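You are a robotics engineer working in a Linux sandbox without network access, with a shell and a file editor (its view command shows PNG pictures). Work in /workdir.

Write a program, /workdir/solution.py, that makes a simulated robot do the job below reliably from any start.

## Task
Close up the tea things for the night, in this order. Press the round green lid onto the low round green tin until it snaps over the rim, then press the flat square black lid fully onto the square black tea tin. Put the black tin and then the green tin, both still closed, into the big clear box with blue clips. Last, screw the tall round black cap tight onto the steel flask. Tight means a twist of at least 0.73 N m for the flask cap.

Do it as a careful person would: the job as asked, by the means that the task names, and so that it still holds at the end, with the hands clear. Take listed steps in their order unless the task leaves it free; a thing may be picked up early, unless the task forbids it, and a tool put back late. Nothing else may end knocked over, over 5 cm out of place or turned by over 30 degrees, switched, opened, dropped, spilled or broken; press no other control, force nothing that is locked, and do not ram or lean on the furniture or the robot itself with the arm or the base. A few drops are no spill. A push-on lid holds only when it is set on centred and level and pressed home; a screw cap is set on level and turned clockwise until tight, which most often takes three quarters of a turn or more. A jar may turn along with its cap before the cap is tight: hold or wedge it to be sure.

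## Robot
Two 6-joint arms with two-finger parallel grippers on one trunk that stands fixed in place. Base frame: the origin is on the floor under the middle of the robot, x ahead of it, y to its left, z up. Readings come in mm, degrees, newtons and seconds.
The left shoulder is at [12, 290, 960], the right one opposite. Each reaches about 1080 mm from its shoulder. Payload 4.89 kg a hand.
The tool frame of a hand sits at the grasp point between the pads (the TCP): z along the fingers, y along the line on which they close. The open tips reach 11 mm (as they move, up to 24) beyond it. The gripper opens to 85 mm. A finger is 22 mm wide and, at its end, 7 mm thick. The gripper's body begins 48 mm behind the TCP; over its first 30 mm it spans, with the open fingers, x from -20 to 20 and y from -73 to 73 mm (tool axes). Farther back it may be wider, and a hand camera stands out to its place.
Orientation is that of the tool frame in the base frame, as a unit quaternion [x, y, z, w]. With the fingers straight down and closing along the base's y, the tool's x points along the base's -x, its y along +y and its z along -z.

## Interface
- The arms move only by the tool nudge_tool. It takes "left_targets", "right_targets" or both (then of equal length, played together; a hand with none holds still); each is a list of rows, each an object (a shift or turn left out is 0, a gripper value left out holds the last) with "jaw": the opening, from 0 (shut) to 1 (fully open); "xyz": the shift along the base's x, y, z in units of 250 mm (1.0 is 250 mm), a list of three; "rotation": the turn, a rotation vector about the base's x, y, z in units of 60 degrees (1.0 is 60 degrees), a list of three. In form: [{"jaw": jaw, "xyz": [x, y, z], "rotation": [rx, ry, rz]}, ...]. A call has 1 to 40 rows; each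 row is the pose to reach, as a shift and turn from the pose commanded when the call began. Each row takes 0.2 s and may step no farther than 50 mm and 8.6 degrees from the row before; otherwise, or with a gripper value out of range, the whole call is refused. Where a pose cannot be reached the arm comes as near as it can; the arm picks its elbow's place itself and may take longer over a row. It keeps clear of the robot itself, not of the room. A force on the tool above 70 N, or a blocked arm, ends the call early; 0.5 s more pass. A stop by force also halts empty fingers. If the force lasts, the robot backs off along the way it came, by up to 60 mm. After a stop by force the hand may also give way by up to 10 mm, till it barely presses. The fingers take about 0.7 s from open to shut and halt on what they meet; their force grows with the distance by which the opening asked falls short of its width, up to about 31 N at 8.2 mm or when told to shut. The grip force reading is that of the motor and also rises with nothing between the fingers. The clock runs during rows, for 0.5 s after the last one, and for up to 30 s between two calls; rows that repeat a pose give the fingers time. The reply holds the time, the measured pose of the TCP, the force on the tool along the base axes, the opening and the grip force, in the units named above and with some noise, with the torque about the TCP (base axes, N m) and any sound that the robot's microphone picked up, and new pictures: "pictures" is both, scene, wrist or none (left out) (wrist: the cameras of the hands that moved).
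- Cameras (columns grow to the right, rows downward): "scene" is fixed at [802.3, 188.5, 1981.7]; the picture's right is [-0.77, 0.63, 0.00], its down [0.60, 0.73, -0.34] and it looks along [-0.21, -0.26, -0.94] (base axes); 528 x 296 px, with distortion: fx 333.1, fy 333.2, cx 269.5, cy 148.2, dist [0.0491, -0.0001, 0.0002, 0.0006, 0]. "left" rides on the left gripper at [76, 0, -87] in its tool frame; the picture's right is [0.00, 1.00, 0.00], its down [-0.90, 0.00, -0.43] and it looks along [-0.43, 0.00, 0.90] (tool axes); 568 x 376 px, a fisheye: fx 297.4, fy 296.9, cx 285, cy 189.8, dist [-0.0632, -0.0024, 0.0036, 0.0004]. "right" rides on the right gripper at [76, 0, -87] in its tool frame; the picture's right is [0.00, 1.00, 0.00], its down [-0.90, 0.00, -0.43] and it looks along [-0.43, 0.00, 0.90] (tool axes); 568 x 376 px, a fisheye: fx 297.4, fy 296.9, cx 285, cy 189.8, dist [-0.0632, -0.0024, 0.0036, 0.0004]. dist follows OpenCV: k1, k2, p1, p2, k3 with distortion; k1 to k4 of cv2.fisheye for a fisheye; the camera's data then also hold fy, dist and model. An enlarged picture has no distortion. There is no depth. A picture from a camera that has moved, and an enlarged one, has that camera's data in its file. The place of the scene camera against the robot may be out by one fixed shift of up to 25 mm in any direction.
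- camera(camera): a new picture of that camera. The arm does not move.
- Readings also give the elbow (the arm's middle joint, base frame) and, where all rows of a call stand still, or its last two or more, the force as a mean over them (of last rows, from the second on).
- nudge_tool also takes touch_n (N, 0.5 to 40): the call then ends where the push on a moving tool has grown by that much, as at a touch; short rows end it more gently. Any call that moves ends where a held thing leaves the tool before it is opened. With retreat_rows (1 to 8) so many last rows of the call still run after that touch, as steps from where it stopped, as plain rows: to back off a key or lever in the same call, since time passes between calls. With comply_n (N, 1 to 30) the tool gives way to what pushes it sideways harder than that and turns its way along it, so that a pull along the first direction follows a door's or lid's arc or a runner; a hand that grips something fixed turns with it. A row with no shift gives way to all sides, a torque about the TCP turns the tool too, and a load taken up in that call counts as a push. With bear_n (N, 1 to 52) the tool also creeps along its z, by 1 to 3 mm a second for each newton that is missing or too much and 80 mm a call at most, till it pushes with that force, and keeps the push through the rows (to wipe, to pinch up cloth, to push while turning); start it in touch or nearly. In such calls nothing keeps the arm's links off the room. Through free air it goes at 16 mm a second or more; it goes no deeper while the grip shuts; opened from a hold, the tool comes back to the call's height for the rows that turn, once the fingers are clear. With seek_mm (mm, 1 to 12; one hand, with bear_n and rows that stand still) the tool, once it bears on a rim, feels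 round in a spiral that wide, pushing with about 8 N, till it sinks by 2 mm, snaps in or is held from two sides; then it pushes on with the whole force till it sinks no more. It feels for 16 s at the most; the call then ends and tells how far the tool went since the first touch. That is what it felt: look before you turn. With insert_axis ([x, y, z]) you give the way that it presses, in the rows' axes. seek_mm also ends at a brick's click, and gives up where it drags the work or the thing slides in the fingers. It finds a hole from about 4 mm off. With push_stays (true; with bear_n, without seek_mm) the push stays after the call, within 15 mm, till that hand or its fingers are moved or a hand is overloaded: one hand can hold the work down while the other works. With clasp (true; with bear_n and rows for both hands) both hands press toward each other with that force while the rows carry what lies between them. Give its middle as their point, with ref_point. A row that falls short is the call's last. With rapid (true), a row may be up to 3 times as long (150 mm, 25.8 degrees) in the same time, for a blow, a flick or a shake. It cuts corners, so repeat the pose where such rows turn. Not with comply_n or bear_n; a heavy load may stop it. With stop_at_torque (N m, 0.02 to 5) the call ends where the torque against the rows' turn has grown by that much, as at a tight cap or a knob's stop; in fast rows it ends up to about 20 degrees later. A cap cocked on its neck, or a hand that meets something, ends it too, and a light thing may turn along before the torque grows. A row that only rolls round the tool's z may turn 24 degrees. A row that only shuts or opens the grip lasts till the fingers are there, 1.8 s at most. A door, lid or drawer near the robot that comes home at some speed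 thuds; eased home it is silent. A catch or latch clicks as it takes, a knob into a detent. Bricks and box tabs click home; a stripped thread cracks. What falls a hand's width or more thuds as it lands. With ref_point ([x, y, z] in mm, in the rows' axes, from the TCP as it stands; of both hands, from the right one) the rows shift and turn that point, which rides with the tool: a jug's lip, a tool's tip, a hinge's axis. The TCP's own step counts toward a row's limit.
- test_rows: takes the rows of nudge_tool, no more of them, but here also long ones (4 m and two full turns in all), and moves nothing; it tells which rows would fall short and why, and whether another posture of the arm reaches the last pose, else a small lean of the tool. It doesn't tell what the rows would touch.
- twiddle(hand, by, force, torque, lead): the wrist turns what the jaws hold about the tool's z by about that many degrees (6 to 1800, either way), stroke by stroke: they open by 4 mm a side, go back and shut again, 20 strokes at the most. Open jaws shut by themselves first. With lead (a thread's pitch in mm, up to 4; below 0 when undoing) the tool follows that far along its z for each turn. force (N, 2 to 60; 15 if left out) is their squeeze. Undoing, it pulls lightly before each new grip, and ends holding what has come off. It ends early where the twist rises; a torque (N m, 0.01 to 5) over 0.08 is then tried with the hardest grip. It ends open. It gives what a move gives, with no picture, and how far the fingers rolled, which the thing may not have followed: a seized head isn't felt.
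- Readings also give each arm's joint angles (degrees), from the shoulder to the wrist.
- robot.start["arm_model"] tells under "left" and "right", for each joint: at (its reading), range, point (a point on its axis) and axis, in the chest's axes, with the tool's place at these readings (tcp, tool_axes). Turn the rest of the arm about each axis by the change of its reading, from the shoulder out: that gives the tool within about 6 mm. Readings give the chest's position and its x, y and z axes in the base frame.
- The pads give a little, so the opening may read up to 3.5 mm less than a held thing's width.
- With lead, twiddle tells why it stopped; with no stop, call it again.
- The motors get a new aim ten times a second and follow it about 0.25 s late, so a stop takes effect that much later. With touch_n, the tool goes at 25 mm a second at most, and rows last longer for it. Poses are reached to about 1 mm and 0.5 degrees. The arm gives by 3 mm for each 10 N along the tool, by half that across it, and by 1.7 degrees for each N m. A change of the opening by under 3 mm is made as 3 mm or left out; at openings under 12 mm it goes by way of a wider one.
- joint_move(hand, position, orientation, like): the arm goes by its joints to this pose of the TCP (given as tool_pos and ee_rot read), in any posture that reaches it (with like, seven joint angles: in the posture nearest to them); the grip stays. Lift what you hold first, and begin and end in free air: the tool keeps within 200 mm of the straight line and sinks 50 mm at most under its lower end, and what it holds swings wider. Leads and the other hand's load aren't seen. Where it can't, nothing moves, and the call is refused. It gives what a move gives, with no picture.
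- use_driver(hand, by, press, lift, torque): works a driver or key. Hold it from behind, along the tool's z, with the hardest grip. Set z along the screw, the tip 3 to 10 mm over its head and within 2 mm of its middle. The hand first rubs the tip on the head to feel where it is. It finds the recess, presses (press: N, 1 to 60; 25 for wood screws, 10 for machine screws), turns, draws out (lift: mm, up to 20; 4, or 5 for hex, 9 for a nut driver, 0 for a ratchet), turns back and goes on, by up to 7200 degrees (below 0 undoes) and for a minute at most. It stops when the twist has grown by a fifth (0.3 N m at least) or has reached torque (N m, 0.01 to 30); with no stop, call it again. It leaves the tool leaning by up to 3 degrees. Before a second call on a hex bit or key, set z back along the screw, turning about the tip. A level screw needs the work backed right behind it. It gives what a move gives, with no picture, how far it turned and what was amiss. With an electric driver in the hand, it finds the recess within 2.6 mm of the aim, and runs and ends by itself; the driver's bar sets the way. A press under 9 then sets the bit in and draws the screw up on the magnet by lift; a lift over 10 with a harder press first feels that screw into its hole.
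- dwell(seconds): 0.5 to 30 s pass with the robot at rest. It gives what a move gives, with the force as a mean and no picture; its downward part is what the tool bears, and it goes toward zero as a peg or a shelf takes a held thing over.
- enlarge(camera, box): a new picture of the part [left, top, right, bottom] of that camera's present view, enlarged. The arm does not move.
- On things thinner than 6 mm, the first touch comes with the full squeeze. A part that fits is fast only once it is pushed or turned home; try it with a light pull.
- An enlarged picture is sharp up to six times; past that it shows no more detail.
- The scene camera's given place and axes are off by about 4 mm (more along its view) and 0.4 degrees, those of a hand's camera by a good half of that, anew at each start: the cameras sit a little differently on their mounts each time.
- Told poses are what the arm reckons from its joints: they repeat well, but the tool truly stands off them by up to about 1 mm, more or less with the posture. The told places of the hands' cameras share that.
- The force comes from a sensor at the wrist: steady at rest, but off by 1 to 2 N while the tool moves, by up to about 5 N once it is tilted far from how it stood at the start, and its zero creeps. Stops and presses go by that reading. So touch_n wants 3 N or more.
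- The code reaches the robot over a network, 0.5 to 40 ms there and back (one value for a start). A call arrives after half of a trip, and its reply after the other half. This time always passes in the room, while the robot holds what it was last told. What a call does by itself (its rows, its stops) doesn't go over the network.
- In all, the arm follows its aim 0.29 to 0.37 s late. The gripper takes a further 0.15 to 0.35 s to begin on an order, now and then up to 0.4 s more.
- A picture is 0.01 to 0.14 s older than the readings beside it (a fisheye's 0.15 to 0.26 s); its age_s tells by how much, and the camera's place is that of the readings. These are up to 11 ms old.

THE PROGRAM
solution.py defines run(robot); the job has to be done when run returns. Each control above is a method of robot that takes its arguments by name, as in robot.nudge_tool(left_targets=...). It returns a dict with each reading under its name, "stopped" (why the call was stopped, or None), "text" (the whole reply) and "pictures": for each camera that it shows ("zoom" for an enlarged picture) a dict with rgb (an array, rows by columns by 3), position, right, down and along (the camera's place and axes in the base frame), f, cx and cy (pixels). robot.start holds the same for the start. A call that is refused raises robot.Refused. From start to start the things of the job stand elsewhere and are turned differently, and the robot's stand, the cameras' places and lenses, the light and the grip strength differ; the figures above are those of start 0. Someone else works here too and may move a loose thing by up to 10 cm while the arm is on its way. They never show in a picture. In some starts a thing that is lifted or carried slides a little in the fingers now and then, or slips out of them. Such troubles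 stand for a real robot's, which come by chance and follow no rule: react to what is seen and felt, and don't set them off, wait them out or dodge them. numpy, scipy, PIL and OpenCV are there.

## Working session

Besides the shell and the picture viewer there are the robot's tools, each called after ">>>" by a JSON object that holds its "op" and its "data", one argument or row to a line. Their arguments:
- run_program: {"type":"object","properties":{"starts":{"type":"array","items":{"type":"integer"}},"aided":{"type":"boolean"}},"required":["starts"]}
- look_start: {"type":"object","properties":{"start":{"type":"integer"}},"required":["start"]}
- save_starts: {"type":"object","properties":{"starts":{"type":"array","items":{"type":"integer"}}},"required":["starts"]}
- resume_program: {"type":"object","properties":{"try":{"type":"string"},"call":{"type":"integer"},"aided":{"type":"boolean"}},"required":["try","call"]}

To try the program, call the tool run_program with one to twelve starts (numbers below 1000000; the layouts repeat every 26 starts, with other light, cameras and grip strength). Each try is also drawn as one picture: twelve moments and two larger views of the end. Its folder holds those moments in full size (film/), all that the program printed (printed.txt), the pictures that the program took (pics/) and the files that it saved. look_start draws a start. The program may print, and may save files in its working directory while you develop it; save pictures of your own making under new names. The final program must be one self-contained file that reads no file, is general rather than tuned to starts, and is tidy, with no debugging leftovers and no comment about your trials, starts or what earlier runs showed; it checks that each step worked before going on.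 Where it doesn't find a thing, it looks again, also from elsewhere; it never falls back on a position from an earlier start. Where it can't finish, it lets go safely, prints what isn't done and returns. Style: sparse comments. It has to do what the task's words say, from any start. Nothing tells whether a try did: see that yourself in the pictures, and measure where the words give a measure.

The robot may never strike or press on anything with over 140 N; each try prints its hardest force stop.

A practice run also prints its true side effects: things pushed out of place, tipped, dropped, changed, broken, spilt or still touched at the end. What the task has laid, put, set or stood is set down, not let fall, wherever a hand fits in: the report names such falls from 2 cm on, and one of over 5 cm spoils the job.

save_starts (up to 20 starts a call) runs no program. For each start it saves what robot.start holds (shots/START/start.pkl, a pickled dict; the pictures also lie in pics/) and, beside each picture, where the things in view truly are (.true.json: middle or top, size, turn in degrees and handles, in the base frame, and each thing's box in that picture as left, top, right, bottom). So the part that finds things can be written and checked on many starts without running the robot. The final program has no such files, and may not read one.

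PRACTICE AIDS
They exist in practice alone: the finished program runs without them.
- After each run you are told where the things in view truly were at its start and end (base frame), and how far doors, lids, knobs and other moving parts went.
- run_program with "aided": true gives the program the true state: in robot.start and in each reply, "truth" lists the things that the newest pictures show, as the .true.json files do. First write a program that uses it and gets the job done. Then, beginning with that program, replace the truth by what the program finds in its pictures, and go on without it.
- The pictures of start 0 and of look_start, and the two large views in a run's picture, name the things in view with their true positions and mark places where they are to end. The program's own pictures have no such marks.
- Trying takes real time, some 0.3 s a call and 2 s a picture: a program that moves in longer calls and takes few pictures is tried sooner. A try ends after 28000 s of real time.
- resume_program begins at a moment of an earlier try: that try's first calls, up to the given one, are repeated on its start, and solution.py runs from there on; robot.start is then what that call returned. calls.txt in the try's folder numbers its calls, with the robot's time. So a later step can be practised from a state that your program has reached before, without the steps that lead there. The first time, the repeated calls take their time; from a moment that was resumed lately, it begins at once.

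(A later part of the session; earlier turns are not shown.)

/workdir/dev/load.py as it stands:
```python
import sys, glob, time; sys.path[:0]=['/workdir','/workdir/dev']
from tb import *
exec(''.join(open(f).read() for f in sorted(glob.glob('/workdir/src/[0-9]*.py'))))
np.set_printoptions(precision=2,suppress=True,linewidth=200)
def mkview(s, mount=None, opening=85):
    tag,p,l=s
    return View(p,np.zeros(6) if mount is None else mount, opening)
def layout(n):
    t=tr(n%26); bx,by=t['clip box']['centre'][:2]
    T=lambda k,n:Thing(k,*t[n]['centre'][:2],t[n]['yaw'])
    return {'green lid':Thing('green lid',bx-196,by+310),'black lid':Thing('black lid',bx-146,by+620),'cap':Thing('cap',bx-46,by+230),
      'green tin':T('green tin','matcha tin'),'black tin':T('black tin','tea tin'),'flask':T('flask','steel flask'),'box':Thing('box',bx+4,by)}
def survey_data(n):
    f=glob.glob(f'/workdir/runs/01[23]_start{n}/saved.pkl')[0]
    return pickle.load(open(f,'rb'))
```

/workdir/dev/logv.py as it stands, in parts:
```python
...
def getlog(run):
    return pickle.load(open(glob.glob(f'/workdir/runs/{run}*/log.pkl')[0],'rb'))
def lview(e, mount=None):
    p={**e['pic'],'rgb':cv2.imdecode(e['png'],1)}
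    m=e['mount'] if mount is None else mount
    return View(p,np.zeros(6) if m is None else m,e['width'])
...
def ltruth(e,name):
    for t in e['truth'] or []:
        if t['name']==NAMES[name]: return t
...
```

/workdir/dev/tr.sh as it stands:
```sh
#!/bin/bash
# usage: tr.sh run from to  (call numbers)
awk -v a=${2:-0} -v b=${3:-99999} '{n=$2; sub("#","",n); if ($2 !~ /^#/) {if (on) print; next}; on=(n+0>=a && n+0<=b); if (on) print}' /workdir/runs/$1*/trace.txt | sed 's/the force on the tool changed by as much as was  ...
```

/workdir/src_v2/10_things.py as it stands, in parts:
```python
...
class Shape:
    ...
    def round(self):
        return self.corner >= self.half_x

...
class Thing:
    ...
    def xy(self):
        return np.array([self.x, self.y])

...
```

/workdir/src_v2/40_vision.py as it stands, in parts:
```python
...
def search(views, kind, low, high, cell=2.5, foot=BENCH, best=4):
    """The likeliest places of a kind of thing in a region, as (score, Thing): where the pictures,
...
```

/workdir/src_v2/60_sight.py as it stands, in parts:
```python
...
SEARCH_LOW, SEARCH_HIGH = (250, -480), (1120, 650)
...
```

```bash
cd /workdir; W=230 dev/tr.sh 027_start12 62 150 | grep -v "^[0-9. ]*#[0-9]* \. left \[" | cut -c1-230
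```

```text
 130.5 #62 grasp -> True
 130.5 #62 lift left green lid 30
 132.6 #63 lift -> True
 132.6 #63 fetch -> left
 136.4 #65 . pic13 left at [526.6, 384.2, 1003.5, -14.8, 12.0, 0.2] green tin[491.0, 392.0, 872.0]y97.0t0 green lid[528.0, 384.0, 996.0]y-90.0t12 black lid[600.0, 420.0, 859.0]y-90.0t0
 136.4 #65 . fit green lid [0.06, -0.0, 0.0, 0.38] q0.86
 136.4 #65 . fit green lid [0.08, -0.0, -0.0, 0.39] q0.86
 136.4 #65 . fit green tin [491.58, 392.92, 893.6, -0.0] q0.83
 136.4 #65 recognise View green tin -> green tin(491.6,392.9,y0.0,f850.0)
 136.4 #65 hover left green lid(491.6,392.9,y0.0,f885.0) green tin [550.6, 110.7, 892.9, -15.2, -0.0, 0.2]
 138.6 #67 . pic14 left at [491.3, 393.4, 924.0, -14.8, 0.6, 0.2] green tin[491.0, 392.0, 872.0]y97.0t0 green lid[491.0, 393.0, 916.0]y-90.0t0 black lid[600.0, 420.0, 859.0]y-90.0t0
 138.6 #67 . fit green lid [0.3, 0.0, -0.0, 0.26] q0.66
 138.6 #67 . fit green lid [0.35, 0.0, -0.0, 0.26] q0.67
 140.3 #68 hover -> [491.4, 393.0, 899.3, -14.9, 0.3, 0.0]
 140.3 #68 lower left [497.2, 391.4, 899.3, -14.9, 0.3, 0.0]
 148.5 #73 lower -> 8.70
 148.5 #73 leave left
 152.1 #75 lay_lid -> left
 153.8 #77 . pic15 left at [517.2, 385.6, 975.2, -14.8, -0.2, -0.0] green tin[491.0, 392.0, 872.0]y97.0t0 green lid[499.0, 391.0, 897.0]y-90.0t14 black lid[600.0, 420.0, 859.0]y-90.0t0
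 153.8 #77 . fit closed green tin [498.6, 392.33, 897.21, 0.0] q0.63
 153.8 #77 recognise View green tin -> None
 157.0 #79 . pic16 left at [478.2, 373.5, 1140.5, 54.7, -0.3, -0.4] green tin[491.0, 392.0, 872.0]y97.0t0 green lid[499.0, 391.0, 897.0]y-90.0t14
 157.0 #79 . fit closed green tin [498.49, 392.38, 897.21, -0.0] q0.82
 157.0 #79 recognise View green tin -> closed green tin(498.5,392.4,y0.0,f850.0)
 159.5 #81 . pic17 left at [512.9, 413.8, 975.5, 54.6, -0.3, -0.3] green tin[491.0, 392.0, 872.0]y97.0t0 green lid[499.0, 391.0, 897.0]y-90.0t14 black lid[600.0, 420.0, 859.0]y-90.0t0
 159.5 #81 . fit closed green tin [497.79, 393.77, 897.22, 0.0] q0.66
 159.5 #81 recognise View green tin -> None
 162.7 #83 . pic18 left at [511.3, 372.8, 1140.0, 124.9, -0.4, -0.3] green tin[491.0, 392.0, 872.0]y97.0t0 green lid[499.0, 391.0, 897.0]y-90.0t14 black lid[600.0, 420.0, 859.0]y-90.0t0
 162.7 #83 . fit closed green tin [498.27, 394.21, 897.21, 0.0] q0.88
 162.7 #83 recognise View green tin -> closed green tin(498.3,394.2,y0.0,f850.0)
 165.1 #85 . pic19 left at [482.7, 415.9, 975.8, 124.9, -0.3, -0.4] green tin[491.0, 392.0, 872.0]y97.0t0 green lid[499.0, 391.0, 897.0]y-90.0t14 black lid[600.0, 420.0, 859.0]y-90.0t0
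 165.1 #85 . fit closed green tin [499.1, 391.79, 897.21, 0.0] q0.70
 165.1 #85 recognise View green tin -> None
Trouble: the green tin is not where it was seen.
 165.1 #85 make_safe 
 169.7 #86 survey (black lid,black tin,box,cap,flask,green lid,green tin)
 172.8 #88 . pic20 right at [430.1, -229.1, 1299.7, -0.1, 0.2, 0.0] 
 175.6 #90 . pic21 right at [679.9, -209.0, 1299.5, -0.1, 15.1, 0.0] box[746.0, -200.0, 900.0]y-90.0t0
 184.4 #93 . pic22 right at [789.8, -119.5, 1340.0, 165.2, -34.9, -0.1] box[746.0, -200.0, 900.0]y-90.0t0
 194.7 #97 . pic23 left at [429.9, 229.3, 1300.1, -0.1, -0.1, -0.0] 
 197.5 #99 . pic24 left at [680.1, 209.3, 1299.5, -0.1, 14.8, -0.1] flask[680.0, 199.0, 990.0]y-89.0t0
 207.6 #102 . pic25 left at [789.7, 119.7, 1340.1, -165.5, -35.2, -0.6] 
 207.6 #102 identify (View,View,View,View,View,View) (black lid,black tin,box,cap,flask,green lid,green tin) -> {cap(700.0,30.0,y0.0,f850.0), black lid(601.0,417.0,y3.0,f850.0), flask(679.0,201.0,y0.0,f850.0), box(751.0,-201.0,y0.
 207.6 #102 close_tin green tin
 207.6 #102 upturned green lid
 207.6 #102 upturned -> False
 207.6 #102 approach green tin
 221.6 #105 . pic26 left at [521.5, 398.8, 975.2, 14.2, -0.0, -0.2] green tin[491.0, 392.0, 872.0]y97.0t0 green lid[499.0, 391.0, 897.0]y-90.0t14 black lid[600.0, 420.0, 859.0]y-90.0t0
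 221.6 #105 . fit closed green tin [498.42, 392.72, 897.22, 0.0] q0.68
 221.6 #105 recognise View green tin -> None
 224.8 #107 . pic27 left at [494.0, 369.9, 1140.2, 84.2, -0.2, -0.0] green tin[491.0, 392.0, 872.0]y97.0t0 green lid[499.0, 391.0, 897.0]y-90.0t14 black lid[600.0, 420.0, 859.0]y-90.0t0
 224.8 #107 . fit closed green tin [498.43, 393.26, 897.2, -0.0] q0.77
 224.8 #107 recognise View green tin -> closed green tin(498.4,393.3,y0.0,f850.0)
 227.3 #109 . pic28 left at [500.7, 419.1, 974.8, 84.1, -0.2, -0.0] green tin[491.0, 392.0, 872.0]y97.0t0 green lid[499.0, 391.0, 897.0]y-90.0t14 black lid[600.0, 420.0, 859.0]y-90.0t0
 227.3 #109 . fit closed green tin [496.88, 395.03, 897.22, 0.0] q0.64
 227.3 #109 recognise View green tin -> None
 230.5 #111 . pic29 left at [518.9, 382.5, 1140.0, 154.1, -0.2, -0.2] green tin[491.0, 392.0, 872.0]y97.0t0 green lid[499.0, 391.0, 897.0]y-90.0t14 black lid[600.0, 420.0, 859.0]y-90.0t0
 230.5 #111 . fit closed green tin [497.92, 393.39, 897.21, 0.0] q1.00
 230.5 #111 recognise View green tin -> closed green tin(497.9,393.4,y0.0,f850.0)
 232.9 #113 . pic30 left at [473.7, 404.9, 975.6, 154.1, -0.2, -0.2] green tin[491.0, 392.0, 872.0]y97.0t0 green lid[499.0, 391.0, 897.0]y-90.0t14 black lid[600.0, 420.0, 859.0]y-90.0t0
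 232.9 #113 . fit closed green tin [499.06, 391.78, 897.23, 0.0] q0.63
 232.9 #113 recognise View green tin -> None
Trouble: the green tin is not where it was seen.
 232.9 #113 make_safe 
 238.4 #114 survey (black lid,black tin,box,cap,flask,green lid,green tin)
 241.5 #116 . pic31 right at [429.7, -229.6, 1299.8, 0.1, 0.2, 0.1] 
 244.2 #118 . pic32 right at [680.0, -209.6, 1299.8, 0.1, 15.2, -0.3] box[746.0, -200.0, 900.0]y-90.0t0
 252.6 #121 . pic33 right at [790.3, -119.5, 1339.4, 164.9, -34.7, -0.1] box[746.0, -200.0, 900.0]y-90.0t0
 262.9 #125 . pic34 left at [429.8, 229.4, 1300.0, -0.1, -0.3, -0.1] 
 265.6 #127 . pic35 left at [679.7, 209.6, 1300.1, -0.1, 15.1, 0.0] flask[680.0, 199.0, 990.0]y-89.0t0
 274.6 #130 . pic36 left at [789.7, 119.5, 1339.9, -165.1, -35.2, -0.5] 
 274.6 #130 identify (View,View,View,View,View,View) (black lid,black tin,box,cap,flask,green lid,green tin) -> {cap(700.0,30.0,y0.0,f850.0), black lid(604.0,423.0,y3.0,f850.0), flask(679.0,201.0,y0.0,f850.0), box(754.0,-201.0,y0.
 274.6 #130 close_tin green tin
 274.6 #130 upturned green lid
 274.6 #130 upturned -> False
 274.6 #130 approach green tin
 287.4 #133 . pic37 left at [521.3, 399.4, 975.3, 13.9, -0.3, -0.3] green tin[491.0, 392.0, 872.0]y97.0t0 green lid[499.0, 391.0, 897.0]y-90.0t14 black lid[600.0, 420.0, 859.0]y-90.0t0
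 287.4 #133 . fit closed green tin [498.47, 393.13, 897.21, 0.0] q0.76
 287.4 #133 recognise View green tin -> closed green tin(498.5,393.1,y0.0,f850.0)
 287.4 #133 approach -> left
 287.4 #133 press left green tin
 297.5 #138 press -> 8.20
 297.5 #138 lay_lid green tin
 297.5 #138 fetch green lid green lid(498.5,393.1,y0.0,f885.0) green tin
 297.5 #138 take left green lid 0
 297.5 #138 grip_from_above left green lid 0 None
 299.4 #140 . pic38 left at [523.6, 399.5, 983.5, 14.8, -0.1, 0.1] green tin[491.0, 392.0, 872.0]y97.0t0 green lid[499.0, 391.0, 897.0]y-90.0t13 black lid[600.0, 420.0, 859.0]y-90.0t0
 299.4 #140 . fit green lid [495.08, 392.35, 903.82, -0.0] q0.78
 299.4 #140 recognise View green lid -> green lid(495.1,392.4,y0.0,f891.5)
 299.4 #140 grasp left green lid [495.1, 392.4, 904.5, 15.0, 0.0, 0.0] 23 4
 306.0 #144 grasp -> True
 306.0 #144 lift left green lid 32.48
 308.1 #145 lift -> True
 308.1 #145 fetch -> left
 308.1 #145 set_on left green tin 5 [495.1, 392.7, 937.0, 15.1, 0.1, -0.1]
 310.2 #147 . pic39 left at [532.1, 402.0, 1003.4, 15.0, 12.1, 0.1] green tin[491.0, 393.0, 872.0]y97.0t0 green lid[536.0, 403.0, 996.0]y-88.0t3 black lid[600.0, 420.0, 859.0]y-90.0t0
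 310.2 #147 . fit green lid [5.23, -0.0, 0.0, -0.08] q0.31
 310.2 #147 . fit green lid [3.52, 0.22, 5.59, 0.03] q0.53
 310.2 #147 . fit green tin [490.78, 393.75, 893.62, 0.0] q0.84
 310.2 #147 recognise View green tin -> green tin(490.8,393.8,y0.0,f850.0)
 310.2 #147 hover left green lid(490.8,393.8,y0.0,f885.0) green tin [495.1, 392.7, 937.0, 15.1, 0.1, -0.1]
 312.6 #149 . pic40 left at [491.0, 393.2, 922.5, 15.1, 0.6, 0.0] green tin[491.0, 393.0, 872.0]y97.0t0 green lid[493.0, 394.0, 915.0]y-88.0t12 black lid[600.0, 420.0, 859.0]y-90.0t0
 312.6 #149 . fit green lid [5.72, -0.0, 0.0, 0.04] q0.51
 312.6 #149 . fit green lid [6.11, -0.0, 0.0, 0.04] q0.51
 312.6 #149 . fit green lid [4.52, 0.16, 2.53, 0.02] q0.57
 312.6 #149 . fit green lid [6.15, -0.39, 0.63, 0.11] q0.53
 312.6 #149 . fit green lid [11.77, -2.2, -5.78, 0.1] q0.59
 314.4 #150 hover -> [490.7, 393.7, 898.2, 15.1, 0.3, -0.0]
 314.4 #150 lower left [490.7, 393.7, 898.2, 15.1, 0.3, -0.0]
```

```bash
cd /workdir; cat dev/logv.py; W=230 dev/tr.sh 027_start12 186 290 | grep -v "^[0-9. ]*#[0-9]* \. left \[" | cut -c1-230
```

```text
from load import *
def getlog(run):
    return pickle.load(open(glob.glob(f'/workdir/runs/{run}*/log.pkl')[0],'rb'))
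def lview(e, mount=None):
    p={**e['pic'],'rgb':cv2.imdecode(e['png'],1)}
    m=e['mount'] if mount is None else mount
    return View(p,np.zeros(6) if m is None else m,e['width'])
def lthing(d): return Thing(**d)
NAMES = {'green tin': 'matcha tin', 'black tin': 'tea tin', 'flask': 'steel flask', 'green lid': 'matcha tin lid', 'black lid': 'lid', 'cap': 'flask cap', 'box': 'clip box'}
def ltruth(e,name):
    for t in e['truth'] or []:
        if t['name']==NAMES[name]: return t
def overlay(v, items, scale=2, crop=None, gain=1.0):
    """items: (kind, turn, top, colour)"""
    im=np.clip(v.camera['rgb']*gain,0,255).astype(np.uint8)
    im=cv2.resize(im,None,fx=scale,fy=scale,interpolation=cv2.INTER_CUBIC)
    allp=[]
    for kind,turn,top,col in items:
        pts,n,t=outline_points(kind,turn,top,v.position,80)
        px=v.project(pts@turn.T+top); allp.append(px)
        for q in px: cv2.circle(im,(int((q[0]+.5)*scale),int((q[1]+.5)*scale)),1,col,-1)
    if crop:
        c=np.concatenate(allp).mean(0)*scale; r=crop
        x0=int(np.clip(c[0]-r,0,im.shape[1]-2*r)); y0=int(np.clip(c[1]-r,0,im.shape[0]-2*r))
        im=im[y0:y0+2*r,x0:x0+2*r]
    return im
def item(t,col=(255,0,0)): return (t.kind,turn3(t.yaw),t.rim_middle,col)
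def helditem(e,col=(255,255,0)):
    h=e['hold']; ax=rotation(e['pose']).as_matrix()
    return (h['origin']['kind'],ax@h['turn'],e['pose'][:3]+ax@h['middle'],col)
 373.0 #187 lower -> 14.90
 373.0 #187 leave left
 376.5 #189 lay_lid -> left
 378.3 #191 . pic46 left at [882.1, 309.0, 1043.3, -34.8, -0.1, 0.1] black tin[861.0, 323.0, 906.0]y145.0t0 black lid[867.0, 319.0, 965.0]y-125.0t15
 378.3 #191 . fit closed black tin [866.18, 318.83, 965.81, -32.15] q0.60
 378.3 #191 . fit closed black tin [718.07, 261.24, 965.8, -30.88] q0.23
 378.3 #191 . fit closed black tin [737.94, 188.39, 965.8, -5.15] q0.12
 378.3 #191 recognise View black tin -> None
 385.2 #193 . pic47 left at [833.9, 397.2, 1197.3, 110.1, -24.0, -0.0] black tin[861.0, 323.0, 906.0]y145.0t0 black lid[867.0, 319.0, 965.0]y-125.0t15
 385.2 #193 . fit closed black tin [867.34, 320.52, 965.81, -34.13] q0.80
 385.2 #193 recognise View black tin -> closed black tin(867.3,320.5,y-34.1,f850.0)
 390.3 #195 . pic48 left at [888.0, 335.7, 1044.0, 35.2, -0.1, -0.3] black tin[861.0, 323.0, 906.0]y145.0t0 black lid[867.0, 319.0, 965.0]y-125.0t15
 390.3 #195 . fit closed black tin [868.02, 319.65, 965.78, -35.59] q0.68
 390.3 #195 recognise View black tin -> None
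 395.2 #197 . pic49 left at [846.4, 395.9, 1197.1, 105.3, -24.0, -0.1] black tin[861.0, 323.0, 906.0]y145.0t0 black lid[867.0, 319.0, 965.0]y-125.0t15
 395.2 #197 . fit closed black tin [867.43, 320.52, 965.81, -34.12] q0.80
 395.2 #197 recognise View black tin -> closed black tin(867.4,320.5,y-34.1,f850.0)
 397.7 #199 . pic50 left at [859.9, 345.6, 1044.0, 105.3, 0.0, -0.4] black tin[861.0, 323.0, 906.0]y145.0t0 black lid[867.0, 319.0, 965.0]y-125.0t15
 397.7 #199 . fit closed black tin [865.08, 324.08, 965.76, -35.48] q0.66
 397.7 #199 . fit closed black tin [745.42, 211.09, 965.8, 10.46] q0.31
 397.7 #199 recognise View black tin -> None
Trouble: the black tin is not where it was seen.
 397.7 #199 make_safe 
 402.4 #200 survey (black lid,black tin,box,cap,flask,green tin)
 405.5 #202 . pic51 right at [430.2, -229.5, 1299.5, -0.1, 0.3, 0.1] 
 408.2 #204 . pic52 right at [679.5, -209.1, 1299.1, -0.1, 15.4, 0.1] box[746.0, -200.0, 900.0]y-90.0t0
 417.4 #207 . pic53 right at [790.0, -119.1, 1339.6, 165.0, -34.6, 0.0] box[746.0, -200.0, 900.0]y-90.0t0
 427.7 #211 . pic54 left at [429.4, 230.0, 1300.0, -0.2, -0.1, -0.1] 
 430.4 #213 . pic55 left at [679.4, 210.3, 1299.8, -0.2, 14.9, -0.3] flask[680.0, 199.0, 990.0]y-89.0t0
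 438.6 #216 . pic56 left at [789.6, 120.1, 1340.0, -165.0, -35.0, -0.3] 
 438.6 #216 identify (View,View,View,View,View,View) (black lid,black tin,box,cap,flask,green tin) -> {cap(700.0,30.0,y0.0,f850.0), closed green tin(493.0,399.0,y0.0,f850.0), closed black tin(865.0,321.0,y-39.0,f850.0), flask(679.
 438.6 #216 close_tin black tin
 438.6 #216 upturned black lid
 438.6 #216 upturned -> False
 438.6 #216 approach black tin
 451.7 #219 . pic57 left at [891.4, 322.6, 1043.7, 2.5, -0.1, -0.3] black tin[861.0, 323.0, 906.0]y145.0t0 black lid[867.0, 319.0, 965.0]y-125.0t15
 451.7 #219 . fit closed black tin [866.96, 319.77, 965.79, -34.02] q0.72
 451.7 #219 recognise View black tin -> closed black tin(867.0,319.8,y-34.0,f850.0)
 451.7 #219 approach -> left
 451.7 #219 press left black tin
 461.4 #224 press -> 11.20
 461.4 #224 lay_lid black tin
 461.4 #224 fetch black lid black lid(867.0,319.8,y-34.0,f948.0) black tin
 461.4 #224 take left black lid 0
 461.4 #224 grip_from_above left black lid 0 None
 463.8 #226 . pic58 left at [889.5, 304.9, 1054.3, -33.9, 0.2, 0.1] black tin[861.0, 323.0, 906.0]y145.0t0 black lid[867.0, 319.0, 965.0]y-125.0t15
 463.8 #226 . fit black lid [864.24, 321.74, 972.28, -33.82] q0.79
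 463.8 #226 recognise View black lid -> black lid(864.2,321.7,y-33.8,f954.9)
 463.8 #226 grasp left black lid [864.2, 321.7, 967.9, -33.8, 0.0, 0.0] 28 4
 474.3 #233 grasp -> True
 474.3 #233 lift left black lid 38.12
 476.6 #234 lift -> True
 476.6 #234 fetch -> left
 476.6 #234 set_on left black tin 5 [864.2, 321.1, 1005.8, -33.9, -0.3, -0.1]
 478.7 #236 . pic59 left at [896.7, 300.0, 1072.1, -33.8, 12.4, 0.0] black tin[861.0, 323.0, 906.0]y145.0t0 black lid[900.0, 298.0, 1070.0]y-125.0t4
 478.7 #236 . fit black lid [4.67, 0.0, 0.0, -0.05] q0.24
 478.7 #236 . fit black lid [1.83, 1.76, 3.24, -0.07] q0.33
 478.7 #236 . fit black tin [861.14, 323.42, 962.37, -35.18] q1.00
 478.7 #236 recognise View black tin -> black tin(861.1,323.4,y-35.2,f850.0)
 478.7 #236 hover left black lid(861.1,323.4,y-35.2,f948.0) black tin [864.2, 321.1, 1005.8, -33.9, -0.3, -0.1]
 481.2 #238 . pic60 left at [862.1, 323.3, 991.1, -34.9, 0.6, 0.3] black tin[861.0, 323.0, 906.0]y145.0t0 black lid[865.0, 321.0, 988.0]y-126.0t14
 481.2 #238 . fit black lid [5.26, 0.0, 0.0, -0.04] q0.33
 481.2 #238 . fit black lid [2.01, 2.14, 1.78, -0.08] q0.53
 481.2 #238 . fit black lid [4.65, 1.36, -0.89, -0.05] q0.53
 482.9 #239 hover -> [861.5, 323.2, 961.2, -35.2, 0.2, 0.1]
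 482.9 #239 lower left [861.5, 323.2, 961.2, -35.2, 0.2, 0.1]
 492.1 #245 lower -> 7.38
 492.1 #246 . pic61 left at [861.4, 323.3, 968.6, -35.0, 0.3, -0.1] black tin[861.0, 323.0, 906.0]y145.0t0 black lid[864.0, 321.0, 966.0]y-126.0t14
 492.1 #246 . fit black lid [4.96, 0.0, -0.0, -0.06] q0.50
 492.1 #246 . fit black lid [5.04, 0.0, -0.0, -0.05] q0.51
 492.1 #246 . fit black lid [2.3, 0.99, 1.8, -0.12] q0.51
 492.1 #246 . fit black lid [3.93, 3.91, -3.48, -0.1] q0.52
 493.9 #247 lower left [860.5, 323.9, 961.2, -35.2, 0.2, 0.1]
 500.3 #252 lower -> 7.18
 500.3 #253 . pic62 left at [860.5, 323.6, 968.4, -35.5, 0.5, 0.0] black tin[861.0, 323.0, 906.0]y145.0t0 black lid[864.0, 322.0, 965.0]y-126.0t14
 500.3 #253 . fit black lid [3.69, -0.0, 0.0, -0.08] q0.56
 500.3 #253 . fit black lid [3.74, -0.0, 0.0, -0.08] q0.56
 500.3 #253 SLID black lid [0.0, -0.0, 3.7] tilt 0.0
 502.6 #254 leave left
 506.1 #256 lay_lid -> left
 507.9 #258 . pic63 left at [882.3, 307.8, 1043.2, -35.5, -0.1, 0.2] black tin[860.0, 324.0, 906.0]y145.0t0 black lid[863.0, 322.0, 964.0]y-126.0t13
 507.9 #258 . fit closed black tin [863.61, 323.36, 965.77, -36.91] q0.63
 507.9 #258 . fit closed black tin [718.85, 264.84, 965.8, -25.95] q0.23
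 507.9 #258 . fit closed black tin [739.23, 189.95, 965.8, -5.46] q0.19
 507.9 #258 recognise View black tin -> None
 515.0 #260 . pic64 left at [835.2, 396.7, 1196.8, 109.5, -24.3, 0.2] black tin[860.0, 324.0, 906.0]y145.0t0 black lid[863.0, 322.0, 964.0]y-126.0t13
 515.0 #260 . fit closed black tin [863.17, 323.35, 965.82, -36.27] q1.00
 515.0 #260 recognise View black tin -> closed black tin(863.2,323.3,y-36.3,f850.0)
 520.0 #262 . pic65 left at [885.3, 338.2, 1043.3, 34.8, -0.0, -0.1] black tin[860.0, 324.0, 906.0]y145.0t0 black lid[863.0, 322.0, 964.0]y-126.0t13
 520.0 #262 . fit closed black tin [863.86, 323.14, 965.77, -35.56] q0.82
 520.0 #262 recognise View black tin -> closed black tin(863.9,323.1,y-35.6,f850.0)
 520.0 #262 press left black tin
 529.9 #267 press -> 9.20
 529.9 #267 lay_lid black tin
 529.9 #267 fetch black lid black lid(863.9,323.1,y-35.6,f948.0) black tin
 529.9 #267 take left black lid 0
 529.9 #267 grip_from_above left black lid 0 None
 533.1 #269 . pic66 left at [885.1, 307.7, 1052.1, -35.5, -0.0, 0.0] black tin[860.0, 324.0, 906.0]y145.0t0 black lid[863.0, 322.0, 964.0]y-126.0t13
 533.1 #269 . fit black lid [861.21, 324.61, 970.3, -36.1] q0.68
 533.1 #269 . fit black lid [721.82, 266.56, 974.64, -29.79] q0.22
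 533.1 #269 recognise View black lid -> None
 540.0 #271 . pic67 left at [838.0, 396.1, 1205.2, 109.3, -23.6, -0.0] black tin[860.0, 324.0, 906.0]y145.0t0 black lid[863.0, 322.0, 964.0]y-126.0t13
 540.0 #271 . fit black lid [863.07, 323.9, 971.05, -35.92] q1.00
 540.0 #271 recognise View black lid -> black lid(863.1,323.9,y-35.9,f953.7)
 545.1 #273 . pic68 left at [884.4, 338.5, 1048.4, 34.3, 0.1, 0.1] black tin[860.0, 324.0, 906.0]y145.0t0 black lid[863.0, 322.0, 964.0]y-126.0t13
 545.1 #273 . fit black lid [862.31, 323.95, 971.14, -35.62] q0.73
 545.1 #273 recognise View black lid -> black lid(862.3,324.0,y-35.6,f953.7)
 545.1 #273 grasp left black lid [862.3, 324.0, 966.7, 54.4, 0.0, 0.0] 28 4
 551.5 #276 grasp -> True
 551.5 #276 lift left black lid 39.26
 553.8 #277 lift -> True
 553.8 #277 fetch -> left
 553.8 #277 set_on left black tin 5 [862.3, 324.0, 1006.0, 54.4, 0.0, 0.0]
 556.0 #279 . pic69 left at [883.9, 352.1, 1071.9, 54.5, 12.2, 0.1] black tin[860.0, 324.0, 906.0]y145.0t0 black lid[884.0, 351.0, 1070.0]y-125.0t17
 556.0 #279 . fit black lid [4.58, 0.0, -0.0, 0.14] q0.38
 556.0 #279 . fit black lid [3.91, 0.39, -1.76, 0.15] q0.35
 556.0 #279 . fit black tin [859.78, 324.62, 962.35, -35.53] q1.00
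 556.0 #279 recognise View black tin -> black tin(859.8,324.6,y-35.5,f850.0)
 556.0 #279 hover left black lid(859.8,324.6,y-35.5,f948.0) black tin [862.3, 324.0, 1006.0, 54.4, 0.0, 0.0]
 558.4 #281 . pic70 left at [859.7, 324.6, 990.1, 54.4, -0.0, 0.2] black tin[860.0, 324.0, 906.0]y145.0t0 black lid[859.0, 323.0, 989.0]y-125.0t13
 558.4 #281 . fit black lid [4.47, 0.0, 0.0, -0.07] q0.45
 558.4 #281 . fit black lid [0.2, 2.77, -4.0, 0.03] q0.31
 560.1 #282 hover -> [859.6, 324.4, 960.6, 54.5, 0.1, 0.1]
 560.1 #282 lower left [859.6, 324.4, 960.6, 54.5, 0.1, 0.1]
 561.4 #283 lower -> 21.64
 561.4 #284 . pic71 left at [860.1, 324.7, 982.2, 54.4, 0.1, 0.1] black tin[860.0, 324.0, 906.0]y145.0t0 black lid[860.0, 323.0, 981.0]y-126.0t13
 561.4 #284 . fit black lid [1.48, -0.0, 0.0, 0.06] q0.28
 561.4 #284 . fit black lid [0.37, 0.47, -2.46, 0.07] q0.32
 563.1 #285 lower left [858.8, 323.3, 960.6, 54.5, 0.1, 0.1]
 566.5 #288 lower -> 21.34
 566.5 #289 . pic72 left at [859.4, 323.5, 981.9, 54.4, 0.1, -0.3] black tin[860.0, 324.0, 906.0]y145.0t0 black lid[859.0, 322.0, 980.0]y-125.0t12
 566.5 #289 . fit black lid [3.95, 0.0, -0.0, 0.2] q0.35
 566.5 #289 . fit black lid [0.7, 0.38, -2.76, 0.02] q0.22
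 568.1 #290 lower left [860.3, 325.4, 960.6, 54.5, 0.1, 0.1]
```

```bash
cd /workdir/dev; cat > t32.py <<'EOF'
from logv import *
log=getlog(sys.argv[1])
ov=[i for i,e in enumerate(log) if e['pose'][2]>1290]
groups=[]; 
for i in ov:
    if groups and i==groups[-1][-1]+1: groups[-1].append(i)
    else: groups.append([i])
for g in groups[1:]:
    views=[lview(log[i]) for i in g[:6]]
    print('survey',g[0],len(g),[ (k,ltruth(log[i],k)['centre'],ltruth(log[i],k)['tilt']) for k in ('green lid','black lid') for i in g[3:5] if ltruth(log[i],k)][:4])
    for kind in ('green tin','closed green tin','green lid','black tin','closed black tin','black lid'):
        print('   ',kind,[(round(s,2),t.xy.round().tolist()) for s,t in search(views,kind,SEARCH_LOW,SEARCH_HIGH,cell=3.0)][:3])
EOF
for r in 027_start25 027_start12 027_start14; do python t32.py $r; done 2>&1 | cut -c1-200; grep -E "lower +->|press +->|Trouble" ../runs/027_start25/trace.txt | sed 's/  */ /g'
```

```text
survey 20 6 [('green lid', [416.0, 315.0, 897.0], 12)]
    green tin [(0.5, [415.0, 324.0]), (0.18, [406.0, 291.0]), (0.08, [403.0, 258.0])]
    closed green tin [(0.59, [415.0, 318.0]), (0.13, [406.0, 285.0]), (0.05, [403.0, 252.0])]
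    green lid [(0.38, [412.0, 321.0]), (0.18, [415.0, 357.0]), (0.11, [409.0, 288.0])]
    black tin [(0.34, [814.0, 384.0]), (0.28, [514.0, 216.0]), (0.26, [514.0, 303.0])]
    closed black tin [(0.2, [808.0, 375.0]), (0.15, [331.0, -318.0]), (0.14, [331.0, -240.0])]
    black lid [(0.6, [547.0, 315.0]), (0.47, [646.0, -66.0]), (0.21, [550.0, 348.0])]
survey 44 6 [('green lid', [411.0, 320.0, 896.0], 7)]
    green tin [(0.49, [412.0, 321.0]), (0.15, [406.0, 288.0]), (0.1, [409.0, 354.0])]
    closed green tin [(0.58, [409.0, 321.0]), (0.13, [406.0, 288.0]), (0.06, [403.0, 255.0])]
    green lid [(0.43, [415.0, 324.0]), (0.19, [412.0, 357.0]), (0.11, [412.0, 291.0])]
    black tin [(0.35, [814.0, 384.0]), (0.28, [511.0, 216.0]), (0.25, [331.0, -321.0])]
    closed black tin [(0.23, [808.0, 375.0]), (0.17, [331.0, -321.0]), (0.14, [331.0, -240.0])]
    black lid [(0.6, [553.0, 318.0]), (0.48, [646.0, -66.0]), (0.15, [550.0, 351.0])]
survey 65 24 [('green lid', [409.0, 320.0, 891.0], 0), ('black lid', [817.0, 373.0, 968.0], 17)]
    green tin [(0.53, [412.0, 321.0]), (0.16, [406.0, 288.0]), (0.06, [409.0, 255.0])]
    closed green tin [(0.57, [412.0, 321.0]), (0.16, [406.0, 288.0]), (0.06, [412.0, 252.0])]
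    green lid [(0.48, [412.0, 324.0]), (0.2, [409.0, 357.0]), (0.11, [415.0, 291.0])]
    black tin [(0.36, [826.0, 381.0]), (0.26, [331.0, -321.0]), (0.21, [331.0, -243.0])]
    closed black tin [(0.34, [817.0, 378.0]), (0.15, [331.0, -318.0]), (0.14, [331.0, -240.0])]
    black lid [(0.48, [646.0, -66.0]), (0.14, [334.0, -357.0]), (0.12, [667.0, -93.0])]
survey 20 6 [('green lid', [499.0, 391.0, 897.0], 14)]
    green tin [(0.55, [502.0, 396.0]), (0.11, [505.0, 429.0]), (0.09, [487.0, 354.0])]
    closed green tin [(0.6, [496.0, 393.0]), (0.1, [511.0, 423.0]), (0.07, [487.0, 357.0])]
    green lid [(0.34, [511.0, 408.0]), (0.22, [496.0, 378.0]), (0.2, [508.0, 441.0])]
    black tin [(0.45, [862.0, 327.0]), (0.27, [559.0, 297.0]), (0.26, [547.0, 384.0])]
    closed black tin [(0.31, [853.0, 318.0]), (0.14, [556.0, 297.0]), (0.13, [337.0, -291.0])]
    black lid [(0.63, [601.0, 417.0]), (0.49, [697.0, 33.0]), (0.15, [604.0, 450.0])]
survey 31 6 [('green lid', [499.0, 391.0, 897.0], 14)]
    green tin [(0.55, [502.0, 396.0]), (0.08, [487.0, 348.0]), (0.07, [505.0, 429.0])]
    closed green tin [(0.61, [496.0, 393.0]), (0.07, [511.0, 423.0]), (0.06, [490.0, 339.0])]
    green lid [(0.32, [511.0, 408.0]), (0.2, [502.0, 375.0]), (0.19, [508.0, 441.0])]
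    black tin [(0.44, [862.0, 327.0]), (0.28, [559.0, 297.0]), (0.26, [547.0, 384.0])]
    closed black tin [(0.32, [856.0, 318.0]), (0.14, [556.0, 297.0]), (0.13, [337.0, -294.0])]
    black lid [(0.63, [604.0, 423.0]), (0.49, [700.0, 30.0]), (0.19, [598.0, 390.0])]
survey 51 6 [('green lid', [491.0, 394.0, 891.0], 0), ('black lid', [867.0, 319.0, 965.0], 15)]
    green tin [(0.62, [496.0, 399.0]), (0.08, [493.0, 366.0]), (0.03, [496.0, 333.0])]
    closed green tin [(0.64, [493.0, 399.0]), (0.08, [490.0, 366.0]), (0.03, [496.0, 327.0])]
    green lid [(0.4, [502.0, 408.0]), (0.25, [505.0, 441.0]), (0.16, [499.0, 375.0])]
    black tin [(0.6, [871.0, 327.0]), (0.21, [370.0, 336.0]), (0.19, [340.0, -297.0])]
    closed black tin [(0.66, [865.0, 321.0]), (0.14, [367.0, 336.0]), (0.13, [337.0, -294.0])]
    black lid [(0.49, [700.0, 30.0]), (0.15, [379.0, 462.0]), (0.13, [343.0, -402.0])]
survey 20 6 [('green lid', [441.0, 243.0, 897.0], 13)]
    green tin [(0.5, [445.0, 246.0]), (0.11, [430.0, 216.0]), (0.06, [424.0, 273.0])]
    closed green tin [(0.6, [439.0, 246.0]), (0.07, [412.0, 225.0]), (0.03, [454.0, 276.0])]
    green lid [(0.36, [448.0, 246.0]), (0.22, [445.0, 282.0]), (0.08, [412.0, 249.0])]
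    black tin [(0.52, [850.0, 345.0]), (0.29, [1117.0, -474.0]), (0.26, [511.0, 255.0])]
    closed black tin [(0.4, [844.0, 342.0]), (0.27, [1114.0, -471.0]), (0.17, [331.0, -303.0])]
    black lid [(0.58, [550.0, 369.0]), (0.43, [649.0, -21.0]), (0.17, [547.0, 336.0])]
survey 31 6 [('green lid', [441.0, 243.0, 897.0], 13)]
    green tin [(0.54, [445.0, 246.0]), (0.09, [430.0, 216.0]), (0.07, [430.0, 276.0])]
    closed green tin [(0.58, [439.0, 246.0]), (0.06, [424.0, 216.0]), (0.04, [442.0, 279.0])]
    green lid [(0.33, [448.0, 246.0]), (0.23, [451.0, 279.0]), (0.04, [412.0, 252.0])]
    black tin [(0.55, [847.0, 345.0]), (0.27, [1117.0, -477.0]), (0.27, [319.0, -306.0])]
    closed black tin [(0.41, [844.0, 342.0]), (0.25, [1114.0, -474.0]), (0.2, [1081.0, -471.0])]
    black lid [(0.59, [550.0, 372.0]), (0.44, [649.0, -21.0]), (0.2, [544.0, 339.0])]
 151.2 #69 lower -> 8.50
Trouble: the green tin is not where it was seen.
 239.3 #111 press -> 5.30
 264.3 #127 lower -> 7.36
 272.0 #134 lower -> 6.96
 277.4 #139 lower -> 8.16
 294.4 #150 press -> 6.90
 319.2 #166 lower -> 2.15
Trouble: the green tin is not where it was seen.
 408.6 #209 press -> 4.60
 436.8 #227 lower -> 0.21
 456.1 #238 press -> -0.50
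 486.5 #259 lower -> 15.20
Trouble: the black tin is not where it was seen.
Trouble: the black lid is nowhere to be seen.
Trouble: the black lid is nowhere to be seen.
```

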